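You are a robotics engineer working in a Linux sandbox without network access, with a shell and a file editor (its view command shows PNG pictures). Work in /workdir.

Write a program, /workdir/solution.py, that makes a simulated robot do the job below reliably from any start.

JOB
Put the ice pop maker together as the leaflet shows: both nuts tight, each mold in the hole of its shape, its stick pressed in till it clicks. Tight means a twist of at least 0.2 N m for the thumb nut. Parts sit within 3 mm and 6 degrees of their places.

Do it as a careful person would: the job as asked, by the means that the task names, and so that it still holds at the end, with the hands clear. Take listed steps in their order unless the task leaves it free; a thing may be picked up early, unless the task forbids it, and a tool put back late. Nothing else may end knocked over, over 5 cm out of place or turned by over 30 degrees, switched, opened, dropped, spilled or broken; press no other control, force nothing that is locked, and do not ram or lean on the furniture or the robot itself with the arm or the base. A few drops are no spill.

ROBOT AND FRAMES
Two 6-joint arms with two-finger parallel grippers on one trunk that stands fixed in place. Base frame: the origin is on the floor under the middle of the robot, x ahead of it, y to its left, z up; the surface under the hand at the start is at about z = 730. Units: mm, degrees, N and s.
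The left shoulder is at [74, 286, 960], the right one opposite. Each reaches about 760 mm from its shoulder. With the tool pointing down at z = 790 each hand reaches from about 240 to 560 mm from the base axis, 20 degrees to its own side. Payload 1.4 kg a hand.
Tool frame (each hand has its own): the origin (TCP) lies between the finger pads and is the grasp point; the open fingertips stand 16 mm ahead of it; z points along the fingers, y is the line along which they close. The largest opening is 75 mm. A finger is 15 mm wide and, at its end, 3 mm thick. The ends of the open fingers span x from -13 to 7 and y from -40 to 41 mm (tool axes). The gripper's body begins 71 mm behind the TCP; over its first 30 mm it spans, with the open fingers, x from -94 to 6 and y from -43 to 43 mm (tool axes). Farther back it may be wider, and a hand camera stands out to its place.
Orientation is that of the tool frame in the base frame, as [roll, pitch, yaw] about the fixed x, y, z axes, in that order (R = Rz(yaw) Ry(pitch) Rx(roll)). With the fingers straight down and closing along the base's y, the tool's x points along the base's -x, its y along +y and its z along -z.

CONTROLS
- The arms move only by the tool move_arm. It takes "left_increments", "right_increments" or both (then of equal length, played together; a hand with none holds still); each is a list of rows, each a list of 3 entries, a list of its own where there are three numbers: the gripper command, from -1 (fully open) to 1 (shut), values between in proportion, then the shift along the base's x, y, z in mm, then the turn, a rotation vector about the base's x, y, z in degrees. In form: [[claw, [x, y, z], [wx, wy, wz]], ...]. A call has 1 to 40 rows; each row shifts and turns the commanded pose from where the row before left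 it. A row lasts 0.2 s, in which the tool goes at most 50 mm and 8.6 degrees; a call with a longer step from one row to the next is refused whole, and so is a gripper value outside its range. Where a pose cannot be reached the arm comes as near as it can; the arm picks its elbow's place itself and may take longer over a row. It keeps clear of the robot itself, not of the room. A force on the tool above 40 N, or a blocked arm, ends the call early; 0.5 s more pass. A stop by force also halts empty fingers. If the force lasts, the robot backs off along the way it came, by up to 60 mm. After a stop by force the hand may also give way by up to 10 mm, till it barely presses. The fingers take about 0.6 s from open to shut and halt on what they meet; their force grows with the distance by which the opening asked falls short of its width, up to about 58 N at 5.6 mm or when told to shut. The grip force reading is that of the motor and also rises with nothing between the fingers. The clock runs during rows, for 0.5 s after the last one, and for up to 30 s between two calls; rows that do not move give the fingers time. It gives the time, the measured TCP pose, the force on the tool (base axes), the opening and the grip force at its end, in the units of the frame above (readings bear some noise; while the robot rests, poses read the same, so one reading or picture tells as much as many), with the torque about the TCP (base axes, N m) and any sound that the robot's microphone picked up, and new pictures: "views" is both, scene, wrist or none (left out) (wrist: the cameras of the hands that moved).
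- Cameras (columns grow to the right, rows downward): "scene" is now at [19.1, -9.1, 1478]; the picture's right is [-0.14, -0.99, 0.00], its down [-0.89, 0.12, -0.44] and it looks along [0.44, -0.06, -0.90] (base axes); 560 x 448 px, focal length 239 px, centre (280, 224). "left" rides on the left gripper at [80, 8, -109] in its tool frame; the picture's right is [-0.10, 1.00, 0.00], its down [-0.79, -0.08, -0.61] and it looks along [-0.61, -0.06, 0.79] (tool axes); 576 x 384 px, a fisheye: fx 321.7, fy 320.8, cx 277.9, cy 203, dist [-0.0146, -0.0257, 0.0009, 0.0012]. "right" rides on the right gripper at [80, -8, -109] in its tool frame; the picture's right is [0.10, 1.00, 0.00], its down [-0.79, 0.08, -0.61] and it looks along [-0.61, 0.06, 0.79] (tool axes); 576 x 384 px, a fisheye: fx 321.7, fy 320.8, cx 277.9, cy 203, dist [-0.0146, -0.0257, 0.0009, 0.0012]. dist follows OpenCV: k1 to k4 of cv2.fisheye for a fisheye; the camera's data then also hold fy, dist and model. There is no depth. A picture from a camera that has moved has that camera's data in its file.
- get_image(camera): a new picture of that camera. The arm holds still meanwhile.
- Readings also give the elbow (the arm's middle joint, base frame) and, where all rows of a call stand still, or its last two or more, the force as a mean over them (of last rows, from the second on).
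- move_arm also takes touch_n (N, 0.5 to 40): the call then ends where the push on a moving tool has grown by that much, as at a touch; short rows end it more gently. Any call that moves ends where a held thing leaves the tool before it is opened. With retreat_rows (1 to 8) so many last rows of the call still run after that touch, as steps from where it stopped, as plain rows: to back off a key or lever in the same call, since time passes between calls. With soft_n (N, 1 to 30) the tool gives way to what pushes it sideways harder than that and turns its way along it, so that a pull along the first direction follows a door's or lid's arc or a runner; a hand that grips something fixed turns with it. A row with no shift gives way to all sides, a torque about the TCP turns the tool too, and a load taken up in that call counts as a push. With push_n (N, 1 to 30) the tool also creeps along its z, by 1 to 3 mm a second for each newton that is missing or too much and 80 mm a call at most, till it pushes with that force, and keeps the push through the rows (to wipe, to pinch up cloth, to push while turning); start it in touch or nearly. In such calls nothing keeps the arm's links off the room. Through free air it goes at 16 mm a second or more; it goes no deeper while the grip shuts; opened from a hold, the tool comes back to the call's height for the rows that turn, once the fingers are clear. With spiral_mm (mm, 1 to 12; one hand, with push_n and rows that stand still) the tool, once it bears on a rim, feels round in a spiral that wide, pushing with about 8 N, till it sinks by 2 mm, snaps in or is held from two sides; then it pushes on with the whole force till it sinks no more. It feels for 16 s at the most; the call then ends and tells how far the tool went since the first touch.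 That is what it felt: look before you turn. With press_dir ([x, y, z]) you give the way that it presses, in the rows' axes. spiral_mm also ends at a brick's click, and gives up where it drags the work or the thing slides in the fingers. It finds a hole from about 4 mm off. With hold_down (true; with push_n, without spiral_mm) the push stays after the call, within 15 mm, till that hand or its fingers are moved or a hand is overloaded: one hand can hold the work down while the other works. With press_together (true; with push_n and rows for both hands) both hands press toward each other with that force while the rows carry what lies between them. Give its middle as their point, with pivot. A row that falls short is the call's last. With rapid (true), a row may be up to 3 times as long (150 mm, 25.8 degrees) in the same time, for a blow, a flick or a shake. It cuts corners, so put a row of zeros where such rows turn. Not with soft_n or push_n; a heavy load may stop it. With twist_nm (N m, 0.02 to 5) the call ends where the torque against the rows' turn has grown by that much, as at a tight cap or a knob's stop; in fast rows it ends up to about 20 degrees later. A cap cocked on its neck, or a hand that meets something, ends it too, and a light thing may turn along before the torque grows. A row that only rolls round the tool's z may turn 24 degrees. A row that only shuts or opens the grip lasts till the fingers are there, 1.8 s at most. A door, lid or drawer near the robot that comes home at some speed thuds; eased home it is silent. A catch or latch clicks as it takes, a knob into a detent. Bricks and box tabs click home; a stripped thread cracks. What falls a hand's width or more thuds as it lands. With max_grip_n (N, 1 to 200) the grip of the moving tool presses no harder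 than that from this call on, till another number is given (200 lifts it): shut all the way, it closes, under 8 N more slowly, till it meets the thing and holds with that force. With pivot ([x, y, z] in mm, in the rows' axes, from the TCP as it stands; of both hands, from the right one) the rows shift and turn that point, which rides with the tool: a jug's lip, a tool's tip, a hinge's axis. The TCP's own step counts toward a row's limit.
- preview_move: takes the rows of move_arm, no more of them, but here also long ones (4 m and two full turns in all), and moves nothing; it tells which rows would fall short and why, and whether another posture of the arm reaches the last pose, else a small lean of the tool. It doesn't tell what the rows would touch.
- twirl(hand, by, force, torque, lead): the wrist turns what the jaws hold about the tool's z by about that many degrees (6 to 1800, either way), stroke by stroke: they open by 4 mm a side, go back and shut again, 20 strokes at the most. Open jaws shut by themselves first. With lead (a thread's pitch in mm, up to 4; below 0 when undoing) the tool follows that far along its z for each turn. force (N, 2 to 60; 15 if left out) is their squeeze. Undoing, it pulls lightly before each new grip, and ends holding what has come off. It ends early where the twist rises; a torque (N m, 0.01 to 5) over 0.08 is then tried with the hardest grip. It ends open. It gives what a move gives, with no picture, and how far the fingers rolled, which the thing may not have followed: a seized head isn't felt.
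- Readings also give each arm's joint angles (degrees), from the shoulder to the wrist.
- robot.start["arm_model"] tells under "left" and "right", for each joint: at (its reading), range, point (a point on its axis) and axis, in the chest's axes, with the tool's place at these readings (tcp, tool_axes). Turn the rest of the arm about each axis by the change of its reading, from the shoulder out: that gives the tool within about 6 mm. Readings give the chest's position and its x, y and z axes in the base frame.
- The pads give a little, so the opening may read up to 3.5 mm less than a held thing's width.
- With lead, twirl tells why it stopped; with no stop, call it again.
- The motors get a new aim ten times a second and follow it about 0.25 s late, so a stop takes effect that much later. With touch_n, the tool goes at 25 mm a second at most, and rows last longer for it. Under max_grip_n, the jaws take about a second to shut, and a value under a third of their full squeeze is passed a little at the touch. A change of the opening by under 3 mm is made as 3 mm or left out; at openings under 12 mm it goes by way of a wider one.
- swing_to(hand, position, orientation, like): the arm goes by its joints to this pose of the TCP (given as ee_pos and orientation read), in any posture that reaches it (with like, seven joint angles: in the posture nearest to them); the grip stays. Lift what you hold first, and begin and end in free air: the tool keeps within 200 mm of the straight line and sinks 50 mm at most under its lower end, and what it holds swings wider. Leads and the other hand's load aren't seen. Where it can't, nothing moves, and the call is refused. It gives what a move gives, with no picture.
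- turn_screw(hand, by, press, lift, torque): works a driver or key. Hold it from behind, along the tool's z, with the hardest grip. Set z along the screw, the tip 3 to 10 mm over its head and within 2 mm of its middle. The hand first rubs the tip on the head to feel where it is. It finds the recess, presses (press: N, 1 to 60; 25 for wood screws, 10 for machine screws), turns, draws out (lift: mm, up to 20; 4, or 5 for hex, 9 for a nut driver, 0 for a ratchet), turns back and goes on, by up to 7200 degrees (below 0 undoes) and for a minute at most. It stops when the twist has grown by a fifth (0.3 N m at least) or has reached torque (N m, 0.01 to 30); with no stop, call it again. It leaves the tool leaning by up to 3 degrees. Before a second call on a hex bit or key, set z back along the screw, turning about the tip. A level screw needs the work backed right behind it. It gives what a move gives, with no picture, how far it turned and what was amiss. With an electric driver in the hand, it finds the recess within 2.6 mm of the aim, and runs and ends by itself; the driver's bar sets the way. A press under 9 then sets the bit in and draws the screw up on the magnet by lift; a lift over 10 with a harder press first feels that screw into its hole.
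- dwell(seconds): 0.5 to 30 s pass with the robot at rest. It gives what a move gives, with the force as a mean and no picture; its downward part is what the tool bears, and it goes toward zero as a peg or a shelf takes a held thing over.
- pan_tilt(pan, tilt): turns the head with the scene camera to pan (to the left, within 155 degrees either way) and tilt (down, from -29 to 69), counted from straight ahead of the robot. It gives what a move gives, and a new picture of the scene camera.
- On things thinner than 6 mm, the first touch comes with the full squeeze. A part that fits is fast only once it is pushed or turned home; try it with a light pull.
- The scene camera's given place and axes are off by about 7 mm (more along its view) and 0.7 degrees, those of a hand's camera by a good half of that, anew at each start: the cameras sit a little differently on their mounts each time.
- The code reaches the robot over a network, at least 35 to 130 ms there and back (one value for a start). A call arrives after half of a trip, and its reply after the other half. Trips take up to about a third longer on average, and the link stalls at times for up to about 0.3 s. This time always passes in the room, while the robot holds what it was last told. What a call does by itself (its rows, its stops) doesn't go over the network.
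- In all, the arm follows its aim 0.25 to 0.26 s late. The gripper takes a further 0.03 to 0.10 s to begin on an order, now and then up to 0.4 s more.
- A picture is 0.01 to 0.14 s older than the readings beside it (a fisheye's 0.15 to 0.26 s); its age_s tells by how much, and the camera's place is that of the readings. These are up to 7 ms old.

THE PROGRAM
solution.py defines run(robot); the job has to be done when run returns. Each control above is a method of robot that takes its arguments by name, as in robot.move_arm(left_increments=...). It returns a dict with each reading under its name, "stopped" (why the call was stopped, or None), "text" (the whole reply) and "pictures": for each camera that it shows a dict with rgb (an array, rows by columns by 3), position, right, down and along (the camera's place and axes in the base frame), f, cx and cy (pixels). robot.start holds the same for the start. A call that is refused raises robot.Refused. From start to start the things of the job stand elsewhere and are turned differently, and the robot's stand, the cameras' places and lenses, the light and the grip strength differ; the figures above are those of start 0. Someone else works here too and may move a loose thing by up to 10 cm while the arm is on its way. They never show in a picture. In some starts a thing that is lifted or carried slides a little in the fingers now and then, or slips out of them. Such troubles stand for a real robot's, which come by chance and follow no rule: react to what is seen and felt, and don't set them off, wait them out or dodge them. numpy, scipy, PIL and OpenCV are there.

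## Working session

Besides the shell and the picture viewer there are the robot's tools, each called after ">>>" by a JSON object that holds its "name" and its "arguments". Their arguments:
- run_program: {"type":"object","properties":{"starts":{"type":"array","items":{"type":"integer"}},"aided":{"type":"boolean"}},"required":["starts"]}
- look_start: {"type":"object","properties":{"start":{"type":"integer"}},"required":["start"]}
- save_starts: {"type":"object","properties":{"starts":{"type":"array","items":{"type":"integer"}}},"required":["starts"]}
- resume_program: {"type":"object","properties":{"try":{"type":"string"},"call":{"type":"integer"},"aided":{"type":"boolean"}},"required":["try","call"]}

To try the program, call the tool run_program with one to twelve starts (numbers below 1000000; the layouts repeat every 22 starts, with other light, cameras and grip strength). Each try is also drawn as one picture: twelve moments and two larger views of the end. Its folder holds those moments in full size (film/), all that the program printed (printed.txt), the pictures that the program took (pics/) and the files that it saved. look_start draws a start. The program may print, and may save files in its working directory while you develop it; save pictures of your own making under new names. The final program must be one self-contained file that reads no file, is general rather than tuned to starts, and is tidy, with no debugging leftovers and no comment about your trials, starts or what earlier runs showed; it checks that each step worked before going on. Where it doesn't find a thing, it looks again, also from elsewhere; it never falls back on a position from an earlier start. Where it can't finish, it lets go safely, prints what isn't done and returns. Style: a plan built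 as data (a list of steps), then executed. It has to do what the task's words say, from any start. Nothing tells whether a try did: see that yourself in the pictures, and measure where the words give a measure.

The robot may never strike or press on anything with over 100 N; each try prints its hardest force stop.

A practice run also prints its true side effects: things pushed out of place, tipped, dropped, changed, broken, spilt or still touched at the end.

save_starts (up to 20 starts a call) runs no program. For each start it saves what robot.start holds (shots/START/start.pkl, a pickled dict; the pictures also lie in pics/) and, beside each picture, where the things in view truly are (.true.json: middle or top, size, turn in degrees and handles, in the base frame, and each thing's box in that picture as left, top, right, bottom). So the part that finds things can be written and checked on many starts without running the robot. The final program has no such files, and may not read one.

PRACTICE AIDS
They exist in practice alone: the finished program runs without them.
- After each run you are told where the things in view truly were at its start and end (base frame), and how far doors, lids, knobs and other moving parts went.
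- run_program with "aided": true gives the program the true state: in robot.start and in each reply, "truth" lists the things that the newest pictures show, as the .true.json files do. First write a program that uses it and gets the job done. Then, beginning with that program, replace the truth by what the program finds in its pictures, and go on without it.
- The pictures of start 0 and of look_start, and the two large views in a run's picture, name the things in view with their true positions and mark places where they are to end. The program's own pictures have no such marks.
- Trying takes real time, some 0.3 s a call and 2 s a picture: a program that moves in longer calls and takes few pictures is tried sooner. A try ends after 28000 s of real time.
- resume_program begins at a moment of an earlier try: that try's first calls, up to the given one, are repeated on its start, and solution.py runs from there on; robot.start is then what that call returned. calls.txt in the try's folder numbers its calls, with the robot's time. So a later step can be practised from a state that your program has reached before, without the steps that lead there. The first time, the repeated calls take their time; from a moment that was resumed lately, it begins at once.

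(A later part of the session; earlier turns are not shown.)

>>> {"name": "run_program", "arguments": {"starts": [124,125,126,127,128,129,130,131,132,133]}}

```text
start 124: the program ran to its end; ended at 2103 s after 1017 calls; force stops 0; side effects: none; picture: runs/050_start124/film.png
truly, at the start (base frame, mm): freezer base middle [490.0, 35.0, 747.0], turned -90.0 degrees; end stand middle [440.0, -350.0, 782.0], turned -90.0 degrees; end stand middle [535.0, -350.0, 782.0], turned -90.0 degrees; mold plate middle [440.0, 410.0, 761.0], turned 0.0 degrees; round mold middle [350.0, 300.0, 782.0], turned 0.0 degrees; round mold middle [350.0, 238.0, 782.0], turned 0.0 degrees; square mold middle [440.0, 300.0, 782.0], turned 0.0 degrees; square mold middle [440.0, 238.0, 782.0], turned 0.0 degrees; flat mold middle [530.0, 300.0, 782.0], turned 0.0 degrees; flat mold middle [530.0, 238.0, 782.0], turned 0.0 degrees; thumb nut middle [365.0, -320.0, 747.0], turned -90.0 degrees; thumb nut middle [297.0, -347.0, 747.0], turned 44.0 degrees; round pop stick middle [299.0, -229.0, 762.0], turned 80.0 degrees; round pop stick middle [436.0, -185.0, 762.0], turned -70.0 degrees; square pop stick middle [515.0, -255.0, 800.0], turned -90.0 degrees; square pop stick middle [276.0, -115.0, 753.0], turned 123.0 degrees
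truly, at the end (base frame, mm): freezer base middle [450.0, 35.0, 747.0], turned -89.0 degrees; end stand middle [449.0, 153.0, 794.0], turned -90.0 degrees; mold plate middle [451.0, 35.0, 831.0], turned -89.0 degrees; round mold middle [406.0, 101.0, 797.0], turned -35.0 degrees; round mold middle [496.0, -29.0, 797.0], turned -72.0 degrees; square mold middle [494.0, 37.0, 797.0], turned 2.0 degrees; square mold middle [408.0, 35.0, 797.0], turned 1.0 degrees; flat mold middle [492.0, 102.0, 797.0], turned -88.0 degrees; flat mold middle [410.0, -31.0, 797.0], turned -89.0 degrees; thumb nut middle [449.0, 153.0, 834.0], turned -3.0 degrees; thumb nut middle [453.0, -83.0, 834.0], turned -103.0 degrees; round pop stick middle [406.0, 101.0, 834.0], turned -87.0 degrees; round pop stick middle [495.0, -29.0, 834.0], turned 91.0 degrees; square pop stick middle [494.0, 37.0, 834.0], turned -89.0 degrees; square pop stick middle [408.0, 35.0, 834.0], turned -89.0 degrees; flat pop stick middle [492.0, 102.0, 834.0], turned -86.0 degrees
The right nut is tight, with 0.34 N m.
The left nut is tight, with 0.36 N m.
The far round stick has clicked.
The far square stick has clicked.
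plug far flat stick, attempt 1: the right arm is held up on its way to the flat stick
The far flat stick has clicked.
The near round stick has clicked.
The near square stick has clicked.
The near flat stick has clicked.
The ice pop maker is assembled.

start 125: the program ran to its end; ended at 1699 s after 876 calls; force stops 0; side effects: none; picture: runs/050_start125/film.png
truly, at the start (base frame, mm): freezer base middle [440.0, -165.0, 747.0], turned -90.0 degrees; end stand middle [390.0, -550.0, 782.0], turned -90.0 degrees; end stand middle [485.0, -550.0, 782.0], turned -90.0 degrees; mold plate middle [390.0, 210.0, 761.0], turned 0.0 degrees; round mold middle [300.0, 100.0, 782.0], turned 0.0 degrees; round mold middle [300.0, 38.0, 782.0], turned 0.0 degrees; square mold middle [390.0, 100.0, 782.0], turned 0.0 degrees; square mold middle [390.0, 38.0, 782.0], turned 0.0 degrees; flat mold middle [480.0, 100.0, 782.0], turned 0.0 degrees; flat mold middle [480.0, 38.0, 782.0], turned 0.0 degrees; thumb nut middle [231.0, -571.0, 739.0], turned -3.0 degrees; thumb nut middle [300.0, -582.0, 747.0], turned -97.0 degrees; round pop stick middle [390.0, -380.0, 800.0], turned -90.0 degrees; round pop stick middle [273.0, -447.0, 799.0], turned -84.0 degrees; square pop stick middle [465.0, -455.0, 800.0], turned -90.0 degrees; square pop stick middle [315.0, -380.0, 800.0], turned -90.0 degrees
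truly, at the end (base frame, mm): freezer base middle [437.0, -164.0, 747.0], turned -89.0 degrees; end stand middle [440.0, -282.0, 794.0], turned -90.0 degrees; mold plate middle [438.0, -164.0, 831.0], turned -89.0 degrees; round mold middle [394.0, -98.0, 797.0], turned -36.0 degrees; round mold middle [482.0, -229.0, 797.0], turned -48.0 degrees; square mold middle [396.0, -165.0, 797.0], turned -89.0 degrees; square mold middle [480.0, -163.0, 797.0], turned -89.0 degrees; flat mold middle [396.0, -230.0, 797.0], turned -89.0 degrees; flat mold middle [480.0, -96.0, 797.0], turned -90.0 degrees; thumb nut middle [435.0, -46.0, 834.0], turned 145.0 degrees; thumb nut middle [440.0, -282.0, 834.0], turned 67.0 degrees; round pop stick middle [482.0, -229.0, 834.0], turned 91.0 degrees; round pop stick middle [394.0, -98.0, 834.0], turned 92.0 degrees; square pop stick middle [396.0, -165.0, 834.0], turned 92.0 degrees; square pop stick middle [480.0, -163.0, 834.0], turned 92.0 degrees; flat pop stick middle [396.0, -229.0, 834.0], turned 91.0 degrees
The right nut is tight, with 0.32 N m.
The left nut is tight, with 0.37 N m.
The far round stick has clicked.
The far square stick has clicked.
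The far flat stick has clicked.
The near round stick has clicked.
The near square stick has clicked.
The near flat stick has clicked.
The ice pop maker is assembled.

start 126: the program ran to its end; ended at 2109 s after 1004 calls; force stops 0; side effects: none; picture: runs/050_start126/film.png
truly, at the start (base frame, mm): freezer base middle [540.0, -165.0, 747.0], turned -90.0 degrees; end stand middle [490.0, -550.0, 782.0], turned -90.0 degrees; end stand middle [585.0, -550.0, 782.0], turned -90.0 degrees; mold plate middle [490.0, 210.0, 761.0], turned 0.0 degrees; round mold middle [400.0, 100.0, 782.0], turned 0.0 degrees; round mold middle [400.0, 38.0, 782.0], turned 0.0 degrees; square mold middle [490.0, 100.0, 782.0], turned 0.0 degrees; square mold middle [490.0, 38.0, 782.0], turned 0.0 degrees; flat mold middle [580.0, 100.0, 782.0], turned 0.0 degrees; flat mold middle [580.0, 38.0, 782.0], turned 0.0 degrees; thumb nut middle [360.0, -550.0, 747.0], turned 152.0 degrees; thumb nut middle [419.0, -582.0, 747.0], turned 50.0 degrees; round pop stick middle [490.0, -380.0, 800.0], turned -90.0 degrees; round pop stick middle [415.0, -455.0, 800.0], turned -90.0 degrees; square pop stick middle [561.0, -499.0, 760.0], turned -39.0 degrees; square pop stick middle [358.0, -388.0, 760.0], turned -113.0 degrees
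truly, at the end (base frame, mm): freezer base middle [422.0, -167.0, 747.0], turned -91.0 degrees; end stand middle [426.0, -49.0, 794.0], turned -92.0 degrees; end stand middle [420.0, -284.0, 794.0], turned -92.0 degrees; mold plate middle [422.0, -167.0, 831.0], turned -91.0 degrees; round mold middle [380.0, -100.0, 797.0], turned -27.0 degrees; round mold middle [463.0, -235.0, 797.0], turned -53.0 degrees; square mold middle [378.0, -166.0, 797.0], turned -91.0 degrees; square mold middle [464.0, -168.0, 797.0], turned -2.0 degrees; flat mold middle [466.0, -102.0, 797.0], turned -92.0 degrees; flat mold middle [377.0, -232.0, 797.0], turned 89.0 degrees; thumb nut middle [420.0, -284.0, 834.0], turned -66.0 degrees; thumb nut middle [426.0, -49.0, 834.0], turned -146.0 degrees; round pop stick middle [463.0, -235.0, 834.0], turned 88.0 degrees; round pop stick middle [380.0, -100.0, 834.0], turned 88.0 degrees; square pop stick middle [378.0, -166.0, 834.0], turned 88.0 degrees; square pop stick middle [464.0, -168.0, 834.0], turned -93.0 degrees
The right nut is tight, with 0.35 N m.
The left nut is tight, with 0.33 N m.
The far round stick has clicked.
The far square stick has clicked.
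The far flat stick has clicked.
The near round stick has clicked.
plug near square stick, attempt 1: other things lie in the way of the rack
plug near square stick, attempt 2: other things lie in the way of the rack
The near flat stick has clicked.
The near square stick has clicked.
The ice pop maker is assembled.

start 127: the program ran to its end; ended at 2033 s after 1006 calls; force stops 0; side effects: none; picture: runs/050_start127/film.png
truly, at the start (base frame, mm): freezer base middle [390.0, -15.0, 747.0], turned -90.0 degrees; end stand middle [340.0, -400.0, 782.0], turned -90.0 degrees; end stand middle [435.0, -400.0, 782.0], turned -90.0 degrees; mold plate middle [340.0, 360.0, 761.0], turned 0.0 degrees; round mold middle [250.0, 250.0, 782.0], turned 0.0 degrees; round mold middle [206.0, 182.0, 782.0], turned 32.0 degrees; square mold middle [340.0, 250.0, 782.0], turned 0.0 degrees; square mold middle [340.0, 188.0, 782.0], turned 0.0 degrees; flat mold middle [430.0, 250.0, 782.0], turned 0.0 degrees; flat mold middle [430.0, 188.0, 782.0], turned 0.0 degrees; thumb nut middle [186.0, -394.0, 744.0], turned 47.0 degrees; thumb nut middle [256.0, -417.0, 747.0], turned -141.0 degrees; round pop stick middle [340.0, -230.0, 800.0], turned -90.0 degrees; round pop stick middle [205.0, -284.0, 762.0], turned 77.0 degrees; square pop stick middle [409.0, -348.0, 760.0], turned -35.0 degrees; square pop stick middle [199.0, -210.0, 761.0], turned -151.0 degrees
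truly, at the end (base frame, mm): freezer base middle [390.0, -15.0, 747.0], turned -90.0 degrees; end stand middle [390.0, -133.0, 794.0], turned -91.0 degrees; mold plate middle [390.0, -15.0, 831.0], turned -90.0 degrees; round mold middle [347.0, 51.0, 797.0], turned 61.0 degrees; round mold middle [432.0, -81.0, 797.0], turned 38.0 degrees; square mold middle [347.0, -15.0, 797.0], turned -90.0 degrees; square mold middle [432.0, -16.0, 797.0], turned 0.0 degrees; flat mold middle [347.0, -81.0, 797.0], turned -90.0 degrees; flat mold middle [432.0, 51.0, 797.0], turned 90.0 degrees; thumb nut middle [390.0, 103.0, 834.0], turned -126.0 degrees; thumb nut middle [390.0, -133.0, 834.0], turned -99.0 degrees; round pop stick middle [432.0, -81.0, 834.0], turned -91.0 degrees; round pop stick middle [347.0, 51.0, 834.0], turned -90.0 degrees; square pop stick middle [347.0, -15.0, 834.0], turned 90.0 degrees; square pop stick middle [432.0, -16.0, 834.0], turned 88.0 degrees; flat pop stick middle [432.0, 51.0, 834.0], turned -90.0 degrees
The right nut is tight, with 0.36 N m.
The left nut is tight, with 0.31 N m.
place near square mold, attempt 1: the square mold has slipped out of the left hand
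The far round stick has clicked.
The far square stick has clicked.
The far flat stick has clicked.
The near round stick has clicked.
The near square stick has clicked.
The near flat stick has clicked.
The ice pop maker is assembled.

start 128: the program ran to its end; ended at 1805 s after 887 calls; force stops 0; side effects: none; picture: runs/050_start128/film.png
truly, at the start (base frame, mm): freezer base middle [440.0, -15.0, 747.0], turned -90.0 degrees; end stand middle [390.0, -400.0, 782.0], turned -90.0 degrees; end stand middle [485.0, -400.0, 782.0], turned -90.0 degrees; mold plate middle [390.0, 360.0, 761.0], turned 0.0 degrees; round mold middle [300.0, 250.0, 782.0], turned 0.0 degrees; round mold middle [331.0, 176.0, 782.0], turned -91.0 degrees; square mold middle [390.0, 250.0, 782.0], turned 0.0 degrees; square mold middle [390.0, 188.0, 782.0], turned 0.0 degrees; flat mold middle [480.0, 250.0, 782.0], turned 0.0 degrees; flat mold middle [480.0, 188.0, 782.0], turned 0.0 degrees; thumb nut middle [315.0, -370.0, 747.0], turned -90.0 degrees; thumb nut middle [324.0, -421.0, 747.0], turned 177.0 degrees; round pop stick middle [246.0, -223.0, 762.0], turned -119.0 degrees; round pop stick middle [272.0, -290.0, 799.0], turned -131.0 degrees; square pop stick middle [465.0, -305.0, 800.0], turned -90.0 degrees; square pop stick middle [257.0, -374.0, 760.0], turned -83.0 degrees
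truly, at the end (base frame, mm): freezer base middle [440.0, -15.0, 747.0], turned -90.0 degrees; end stand middle [440.0, -133.0, 794.0], turned -91.0 degrees; mold plate middle [440.0, -15.0, 831.0], turned -90.0 degrees; round mold middle [397.0, 52.0, 797.0], turned -89.0 degrees; round mold middle [483.0, -82.0, 797.0], turned -119.0 degrees; square mold middle [483.0, -14.0, 797.0], turned 0.0 degrees; square mold middle [397.0, -15.0, 797.0], turned 0.0 degrees; flat mold middle [398.0, -82.0, 797.0], turned -90.0 degrees; flat mold middle [482.0, 51.0, 797.0], turned 91.0 degrees; thumb nut middle [440.0, 103.0, 834.0], turned -80.0 degrees; thumb nut middle [440.0, -133.0, 834.0], turned -177.0 degrees; round pop stick middle [397.0, 52.0, 834.0], turned -89.0 degrees; round pop stick middle [483.0, -82.0, 834.0], turned -90.0 degrees; square pop stick middle [483.0, -14.0, 834.0], turned -90.0 degrees; square pop stick middle [397.0, -15.0, 834.0], turned -90.0 degrees; flat pop stick middle [482.0, 52.0, 834.0], turned -90.0 degrees
The right nut is tight, with 0.34 N m.
The left nut is tight, with 0.35 N m.
The far round stick has clicked.
The far square stick has clicked.
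The far flat stick has clicked.
The near round stick has clicked.
plug near square stick, attempt 1: the square stick is not between the fingers
The near square stick has clicked.
The near flat stick has clicked.
The ice pop maker is assembled.

start 129: the program ran to its end; ended at 2133 s after 1050 calls; force stops 0; side effects: none; picture: runs/050_start129/film.png
truly, at the start (base frame, mm): freezer base middle [540.0, -15.0, 747.0], turned -90.0 degrees; end stand middle [490.0, -400.0, 782.0], turned -90.0 degrees; end stand middle [585.0, -400.0, 782.0], turned -90.0 degrees; mold plate middle [490.0, 360.0, 761.0], turned 0.0 degrees; round mold middle [400.0, 250.0, 782.0], turned 0.0 degrees; round mold middle [362.0, 187.0, 782.0], turned -98.0 degrees; square mold middle [490.0, 250.0, 782.0], turned 0.0 degrees; square mold middle [490.0, 188.0, 782.0], turned 0.0 degrees; flat mold middle [580.0, 250.0, 782.0], turned 0.0 degrees; flat mold middle [580.0, 188.0, 782.0], turned 0.0 degrees; thumb nut middle [422.0, -421.0, 747.0], turned 78.0 degrees; thumb nut middle [334.0, -254.0, 744.0], turned -161.0 degrees; round pop stick middle [490.0, -230.0, 800.0], turned -90.0 degrees; round pop stick middle [445.0, -357.0, 762.0], turned -112.0 degrees; square pop stick middle [565.0, -305.0, 800.0], turned -90.0 degrees; square pop stick middle [360.0, -205.0, 760.0], turned -92.0 degrees
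truly, at the end (base frame, mm): freezer base middle [446.0, -11.0, 747.0], turned -90.0 degrees; end stand middle [446.0, -129.0, 794.0], turned -91.0 degrees; end stand middle [447.0, 107.0, 794.0], turned -91.0 degrees; mold plate middle [446.0, -11.0, 831.0], turned -90.0 degrees; round mold middle [403.0, 54.0, 797.0], turned -30.0 degrees; round mold middle [488.0, -78.0, 797.0], turned -121.0 degrees; square mold middle [488.0, -11.0, 797.0], turned 0.0 degrees; square mold middle [403.0, -12.0, 797.0], turned 0.0 degrees; flat mold middle [489.0, 54.0, 797.0], turned -90.0 degrees; flat mold middle [403.0, -77.0, 797.0], turned -90.0 degrees; thumb nut middle [446.0, -129.0, 834.0], turned -56.0 degrees; thumb nut middle [447.0, 107.0, 834.0], turned -1.0 degrees; round pop stick middle [488.0, -78.0, 834.0], turned -91.0 degrees; round pop stick middle [403.0, 54.0, 834.0], turned -90.0 degrees; square pop stick middle [488.0, -11.0, 834.0], turned -91.0 degrees; square pop stick middle [403.0, -12.0, 834.0], turned -89.0 degrees
draw near base, attempt 1: the right hand does not get to the base
The right nut is tight, with 0.35 N m.
screw left nut, attempt 1: the right hand finds no free way
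screw left nut, attempt 2: no way is found to bring the nut to its place
screw left nut, attempt 3: no way is found to bring the nut to its place
The left nut is tight, with 0.36 N m.
The far round stick has clicked.
The far square stick has clicked.
The far flat stick has clicked.
The near round stick has clicked.
The near square stick has clicked.
The near flat stick has clicked.
The ice pop maker is assembled.

start 130: the program ran to its end; ended at 1930 s after 932 calls; force stops 0; side effects: none; picture: runs/050_start130/film.png
truly, at the start (base frame, mm): freezer base middle [390.0, -115.0, 747.0], turned -90.0 degrees; end stand middle [340.0, -500.0, 782.0], turned -90.0 degrees; end stand middle [435.0, -500.0, 782.0], turned -90.0 degrees; mold plate middle [340.0, 260.0, 761.0], turned 0.0 degrees; round mold middle [250.0, 150.0, 782.0], turned 0.0 degrees; round mold middle [250.0, 88.0, 782.0], turned 0.0 degrees; square mold middle [340.0, 150.0, 782.0], turned 0.0 degrees; square mold middle [340.0, 88.0, 782.0], turned 0.0 degrees; flat mold middle [430.0, 150.0, 782.0], turned 0.0 degrees; flat mold middle [430.0, 88.0, 782.0], turned 0.0 degrees; thumb nut middle [268.0, -534.0, 747.0], turned -159.0 degrees; thumb nut middle [211.0, -513.0, 747.0], turned 74.0 degrees; round pop stick middle [270.0, -454.0, 762.0], turned 109.0 degrees; round pop stick middle [206.0, -355.0, 762.0], turned 92.0 degrees; square pop stick middle [200.0, -438.0, 760.0], turned -29.0 degrees; square pop stick middle [404.0, -446.0, 760.0], turned 128.0 degrees
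truly, at the end (base frame, mm): freezer base middle [390.0, -115.0, 747.0], turned -90.0 degrees; end stand middle [390.0, -233.0, 794.0], turned -91.0 degrees; mold plate middle [390.0, -116.0, 831.0], turned -89.0 degrees; round mold middle [346.0, -51.0, 797.0], turned -60.0 degrees; round mold middle [434.0, -181.0, 797.0], turned -58.0 degrees; square mold middle [347.0, -115.0, 797.0], turned -89.0 degrees; square mold middle [433.0, -115.0, 797.0], turned -89.0 degrees; flat mold middle [348.0, -182.0, 797.0], turned 90.0 degrees; flat mold middle [432.0, -49.0, 797.0], turned -90.0 degrees; thumb nut middle [390.0, 3.0, 834.0], turned 11.0 degrees; thumb nut middle [390.0, -233.0, 834.0], turned -165.0 degrees; round pop stick middle [434.0, -181.0, 834.0], turned -89.0 degrees; round pop stick middle [346.0, -51.0, 834.0], turned -90.0 degrees; square pop stick middle [347.0, -115.0, 834.0], turned -89.0 degrees; square pop stick middle [433.0, -115.0, 834.0], turned -90.0 degrees; flat pop stick middle [348.0, -182.0, 834.0], turned 90.0 degrees
The right nut is tight, with 0.34 N m.
The left nut is tight, with 0.38 N m.
The far round stick has clicked.
The far square stick has clicked.
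The far flat stick has clicked.
The near round stick has clicked.
plug near square stick, attempt 1: the square stick has moved
The near square stick has clicked.
The near flat stick has clicked.
The ice pop maker is assembled.

start 131: the program ran to its end; ended at 1988 s after 979 calls; force stops 0; side effects: none; picture: runs/050_start131/film.png
truly, at the start (base frame, mm): freezer base middle [440.0, -115.0, 747.0], turned -90.0 degrees; end stand middle [379.0, -502.0, 782.0], turned -91.0 degrees; end stand middle [474.0, -504.0, 782.0], turned -91.0 degrees; mold plate middle [390.0, 260.0, 761.0], turned 0.0 degrees; round mold middle [300.0, 150.0, 782.0], turned 0.0 degrees; round mold middle [328.0, 68.0, 782.0], turned -13.0 degrees; square mold middle [390.0, 150.0, 782.0], turned 0.0 degrees; square mold middle [390.0, 88.0, 782.0], turned 0.0 degrees; flat mold middle [480.0, 150.0, 782.0], turned 0.0 degrees; flat mold middle [480.0, 88.0, 782.0], turned 0.0 degrees; thumb nut middle [222.0, -304.0, 743.0], turned -99.0 degrees; thumb nut middle [276.0, -500.0, 747.0], turned 83.0 degrees; round pop stick middle [381.0, -332.0, 800.0], turned -91.0 degrees; round pop stick middle [244.0, -427.0, 762.0], turned 145.0 degrees; square pop stick middle [455.0, -409.0, 800.0], turned -91.0 degrees; square pop stick middle [306.0, -331.0, 800.0], turned -91.0 degrees
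truly, at the end (base frame, mm): freezer base middle [401.0, -112.0, 747.0], turned -86.0 degrees; end stand middle [393.0, 6.0, 794.0], turned -87.0 degrees; end stand middle [410.0, -230.0, 794.0], turned -87.0 degrees; mold plate middle [401.0, -112.0, 831.0], turned -86.0 degrees; round mold middle [354.0, -50.0, 797.0], turned -78.0 degrees; round mold middle [449.0, -175.0, 797.0], turned -78.0 degrees; square mold middle [359.0, -116.0, 797.0], turned 4.0 degrees; square mold middle [444.0, -109.0, 797.0], turned 4.0 degrees; flat mold middle [439.0, -43.0, 797.0], turned -85.0 degrees; flat mold middle [364.0, -182.0, 797.0], turned 94.0 degrees; thumb nut middle [393.0, 6.0, 834.0], turned -130.0 degrees; thumb nut middle [410.0, -230.0, 834.0], turned -80.0 degrees; round pop stick middle [449.0, -175.0, 834.0], turned 94.0 degrees; round pop stick middle [354.0, -50.0, 834.0], turned -85.0 degrees; square pop stick middle [359.0, -116.0, 834.0], turned 93.0 degrees; square pop stick middle [444.0, -109.0, 834.0], turned 94.0 degrees
The right nut is tight, with 0.36 N m.
screw left nut, attempt 1: the nut is the other way up
screw left nut, attempt 2: no way is found to bring the nut to its place
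screw left nut, attempt 3: no way is found to bring the nut to its place
The left nut is tight, with 0.34 N m.
The far round stick has clicked.
The far square stick has clicked.
The far flat stick has clicked.
The near round stick has clicked.
The near square stick has clicked.
The near flat stick has clicked.
The ice pop maker is assembled.

start 132: the program ran to its end; ended at 2044 s after 959 calls; force stops 0; side effects: none; picture: runs/050_start132/film.png
truly, at the start (base frame, mm): freezer base middle [440.0, -65.0, 747.0], turned -90.0 degrees; end stand middle [390.0, -450.0, 782.0], turned -90.0 degrees; end stand middle [485.0, -450.0, 782.0], turned -90.0 degrees; mold plate middle [390.0, 310.0, 761.0], turned 0.0 degrees; round mold middle [300.0, 200.0, 782.0], turned 0.0 degrees; round mold middle [300.0, 138.0, 782.0], turned 0.0 degrees; square mold middle [390.0, 200.0, 782.0], turned 0.0 degrees; square mold middle [390.0, 138.0, 782.0], turned 0.0 degrees; flat mold middle [480.0, 200.0, 782.0], turned 0.0 degrees; flat mold middle [480.0, 138.0, 782.0], turned 0.0 degrees; thumb nut middle [253.0, -460.0, 747.0], turned -173.0 degrees; thumb nut middle [247.0, -303.0, 747.0], turned -158.0 degrees; round pop stick middle [397.0, -408.0, 762.0], turned -39.0 degrees; round pop stick middle [243.0, -398.0, 761.0], turned -180.0 degrees; square pop stick middle [465.0, -355.0, 800.0], turned -90.0 degrees; square pop stick middle [200.0, -249.0, 753.0], turned 176.0 degrees
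truly, at the end (base frame, mm): freezer base middle [440.0, -66.0, 747.0], turned -90.0 degrees; end stand middle [441.0, 52.0, 794.0], turned -91.0 degrees; end stand middle [439.0, -184.0, 794.0], turned -91.0 degrees; mold plate middle [440.0, -66.0, 831.0], turned -90.0 degrees; round mold middle [397.0, -1.0, 797.0], turned -60.0 degrees; round mold middle [483.0, -132.0, 797.0], turned -21.0 degrees; square mold middle [397.0, -67.0, 797.0], turned 0.0 degrees; square mold middle [483.0, -66.0, 797.0], turned 0.0 degrees; flat mold middle [483.0, 0.0, 797.0], turned -91.0 degrees; flat mold middle [396.0, -132.0, 797.0], turned 90.0 degrees; thumb nut middle [439.0, -184.0, 834.0], turned 30.0 degrees; thumb nut middle [441.0, 52.0, 834.0], turned 174.0 degrees; round pop stick middle [483.0, -132.0, 834.0], turned -90.0 degrees; round pop stick middle [397.0, -1.0, 834.0], turned -90.0 degrees; square pop stick middle [483.0, -66.0, 834.0], turned 90.0 degrees; square pop stick middle [397.0, -67.0, 834.0], turned 89.0 degrees
The right nut is tight, with 0.37 N m.
The left nut is tight, with 0.33 N m.
The far round stick has clicked.
The far square stick has clicked.
The far flat stick has clicked.
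The near round stick has clicked.
plug near square stick, attempt 1: the left hand does not get to the square stick
The near square stick has clicked.
The near flat stick has clicked.
The ice pop maker is assembled.

start 133: the program ran to its end; ended at 1806 s after 945 calls; force stops 0; side effects: none; picture: runs/050_start133/film.png
truly, at the start (base frame, mm): freezer base middle [490.0, -65.0, 747.0], turned -90.0 degrees; end stand middle [440.0, -450.0, 782.0], turned -90.0 degrees; end stand middle [535.0, -450.0, 782.0], turned -90.0 degrees; mold plate middle [440.0, 310.0, 761.0], turned 0.0 degrees; round mold middle [350.0, 200.0, 782.0], turned 0.0 degrees; round mold middle [350.0, 138.0, 782.0], turned 0.0 degrees; square mold middle [440.0, 200.0, 782.0], turned 0.0 degrees; square mold middle [440.0, 138.0, 782.0], turned 0.0 degrees; flat mold middle [530.0, 200.0, 782.0], turned 0.0 degrees; flat mold middle [530.0, 138.0, 782.0], turned 0.0 degrees; thumb nut middle [344.0, -421.0, 747.0], turned 93.0 degrees; thumb nut middle [282.0, -386.0, 744.0], turned -65.0 degrees; round pop stick middle [297.0, -236.0, 762.0], turned 90.0 degrees; round pop stick middle [365.0, -355.0, 800.0], turned -90.0 degrees; square pop stick middle [515.0, -355.0, 800.0], turned -90.0 degrees; square pop stick middle [365.0, -280.0, 800.0], turned -90.0 degrees
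truly, at the end (base frame, mm): freezer base middle [433.0, -61.0, 747.0], turned -90.0 degrees; end stand middle [434.0, -179.0, 794.0], turned -90.0 degrees; mold plate middle [433.0, -61.0, 831.0], turned -89.0 degrees; round mold middle [389.0, 3.0, 797.0], turned -26.0 degrees; round mold middle [476.0, -127.0, 797.0], turned -38.0 degrees; square mold middle [390.0, -62.0, 797.0], turned -89.0 degrees; square mold middle [476.0, -60.0, 797.0], turned 90.0 degrees; flat mold middle [476.0, 6.0, 797.0], turned -89.0 degrees; flat mold middle [391.0, -127.0, 797.0], turned -89.0 degrees; thumb nut middle [433.0, 57.0, 834.0], turned 173.0 degrees; thumb nut middle [434.0, -179.0, 834.0], turned 36.0 degrees; round pop stick middle [389.0, 3.0, 834.0], turned -90.0 degrees; round pop stick middle [476.0, -127.0, 834.0], turned 92.0 degrees; square pop stick middle [390.0, -62.0, 834.0], turned 89.0 degrees; square pop stick middle [476.0, -60.0, 834.0], turned -89.0 degrees; flat pop stick middle [391.0, -127.0, 834.0], turned -90.0 degrees
The right nut is tight, with 0.33 N m.
The left nut is tight, with 0.33 N m.
The far round stick has clicked.
The far square stick has clicked.
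The far flat stick has clicked.
The near round stick has clicked.
The near square stick has clicked.
The near flat stick has clicked.
The ice pop maker is assembled.
```

```bash
cd /workdir; cmp solution.py runs/050_start124/solution.py && cmp solution.py runs/049_start112/solution.py && echo "same file"; head -c 600 runs/050_start127/calls.txt; echo; grep -il "thud\|crack" runs/049*/calls.txt runs/050*/calls.txt; grep -iH "thud\|crack\|blocked\|left the tool" runs/049*/calls.txt runs/050*/calls.txt | cut -c1-220 | head -20; echo "retries:"; grep -c "attempt" runs/049*/printed.txt runs/050*/printed.txt | grep -v ":0"; grep -n -i "start [0-9]\|trial\|layout\|batch\|debug\|TODO" solution.py | head; python3 - <<'EOF'
import cv2,glob,numpy as np
rows=[]
for s in range(124,134):
    fs=[f for f in glob.glob(f'runs/050_start{s}/pics/*.png') if 'scene' not in f]
    fs.sort(key=lambda f:int(f.split('/')[-1].split('_')[0]))
    ims=[cv2.imread(f)[::-1,::-1] for f in (fs[-3],fs[-1])]
    im=np.hstack([cv2.resize(i,None,fx=.8,fy=.8,interpolation=cv2.INTER_AREA) for i in ims]).copy();cv2.putText(im,str(s),(5,22),0,.8,(0,255,255),2);rows.append(im)
cv2.imwrite('v/a.png',np.vstack([np.hstack(rows[i:i+2]) for i in range(0,10,2)]))
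EOF
```

```text
same file
1 3.6 s move_arm
2 7.6 s move_arm
3 8.6 s move_arm
4 9.6 s move_arm
5 10.8 s pan_tilt
6 17.2 s move_arm
7 18.0 s move_arm
8 22.1 s move_arm
9 22.9 s move_arm
10 30.4 s move_arm
11 31.2 s move_arm
12 33.3 s move_arm
13 34.1 s move_arm
14 37.6 s move_arm
15 40.8 s move_arm
16 41.6 s move_arm
17 43.7 s move_arm
18 44.5 s move_arm
19 47.4 s move_arm
20 48.2 s move_arm
21 53.4 s move_arm
22 54.2 s move_arm
23 59.0 s move_arm
24 59.8 s move_arm
25 62.2 s move_arm
26 63.0 s move_arm
27 97.0 s move_arm
28 97.8 s move_arm
29 104.6 s move_arm
30 105.4 s move_arm
31 109.0 s move_arm
32 109.7 s move_arm
3
retries:
runs/049_start116/printed.txt:2
runs/049_start118/printed.txt:2
runs/050_start124/printed.txt:1
runs/050_start126/printed.txt:2
runs/050_start127/printed.txt:1
runs/050_start128/printed.txt:1
runs/050_start129/printed.txt:4
runs/050_start130/printed.txt:1
runs/050_start131/printed.txt:3
runs/050_start132/printed.txt:1
1182:                trial = np.repeat(poses, tries, 0)
1183:                steps = CHANCE.normal(size=(len(trial), 6)) * spread * scale * CHANCE.uniform(0.2, 1, (len(trial), 1))
1184:                trial = spun(trial, steps, shape.centre)
1186:                    rolls = CHANCE.uniform(0, 180, len(trial)) * (CHANCE.random(len(trial)) < 0.3)
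1187:                    trial = trial @ pose(rot(Z, rolls))
1188:                rated = self.score(shape, trial, count)[0].reshape(-1, tries)
1191:                poses[better], scores[better] = trial[pick[better]], rated.max(1)[better]
1224:        trial = self.world.add(kind, T, np.array([2, 2, 2, 3, 3, 5.0]))
1225:        self.world.fit(self.pictures, [trial], current=False)
1226:        self.world.remove(trial)
```

View /workdir/v/a.png

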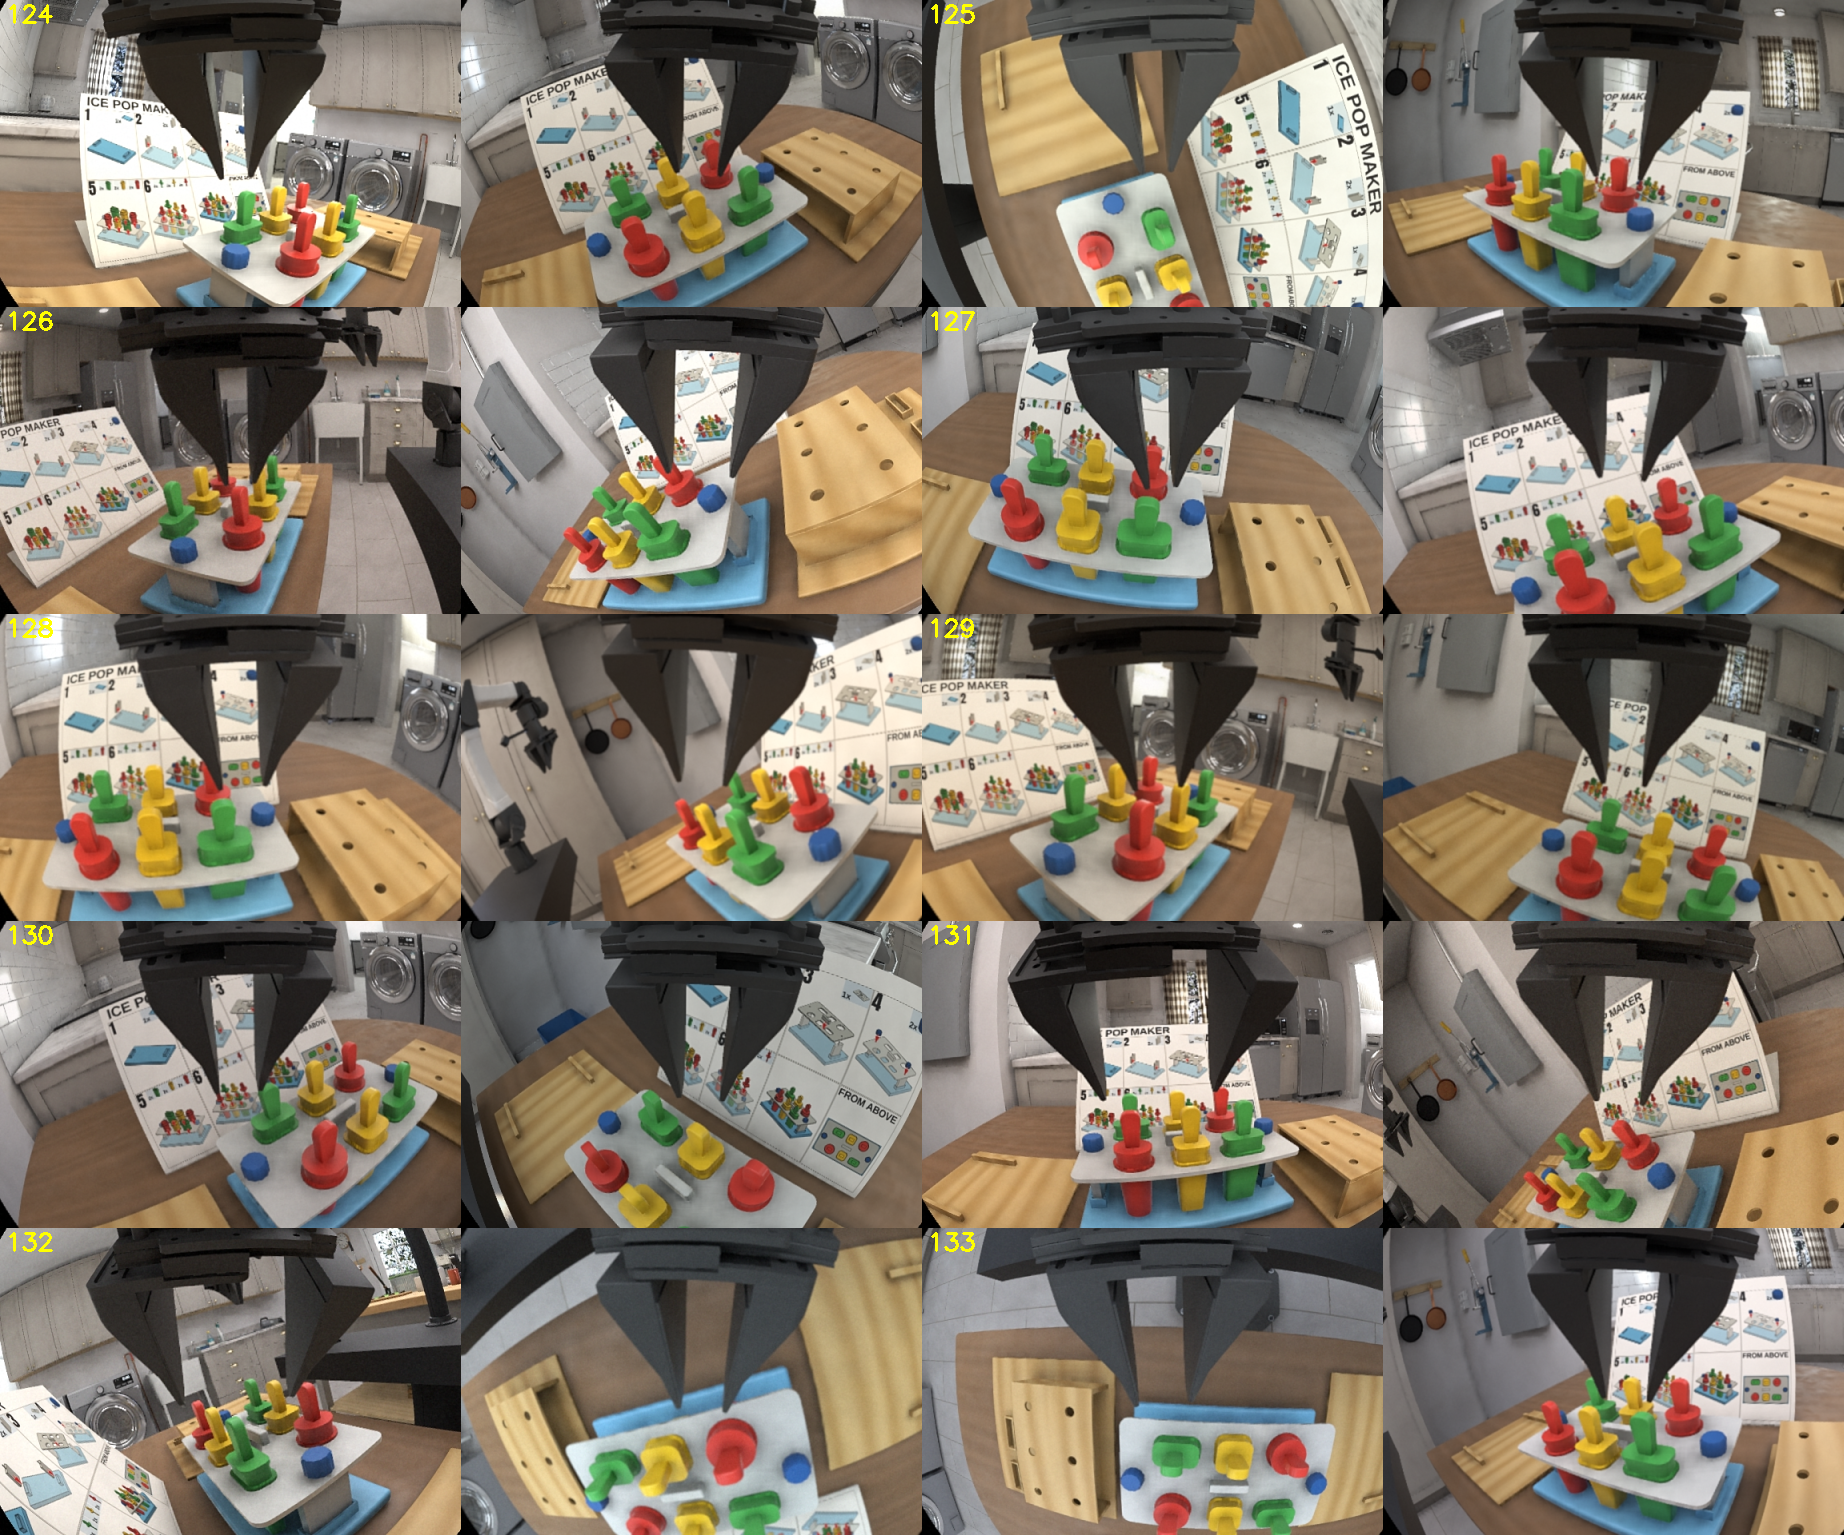

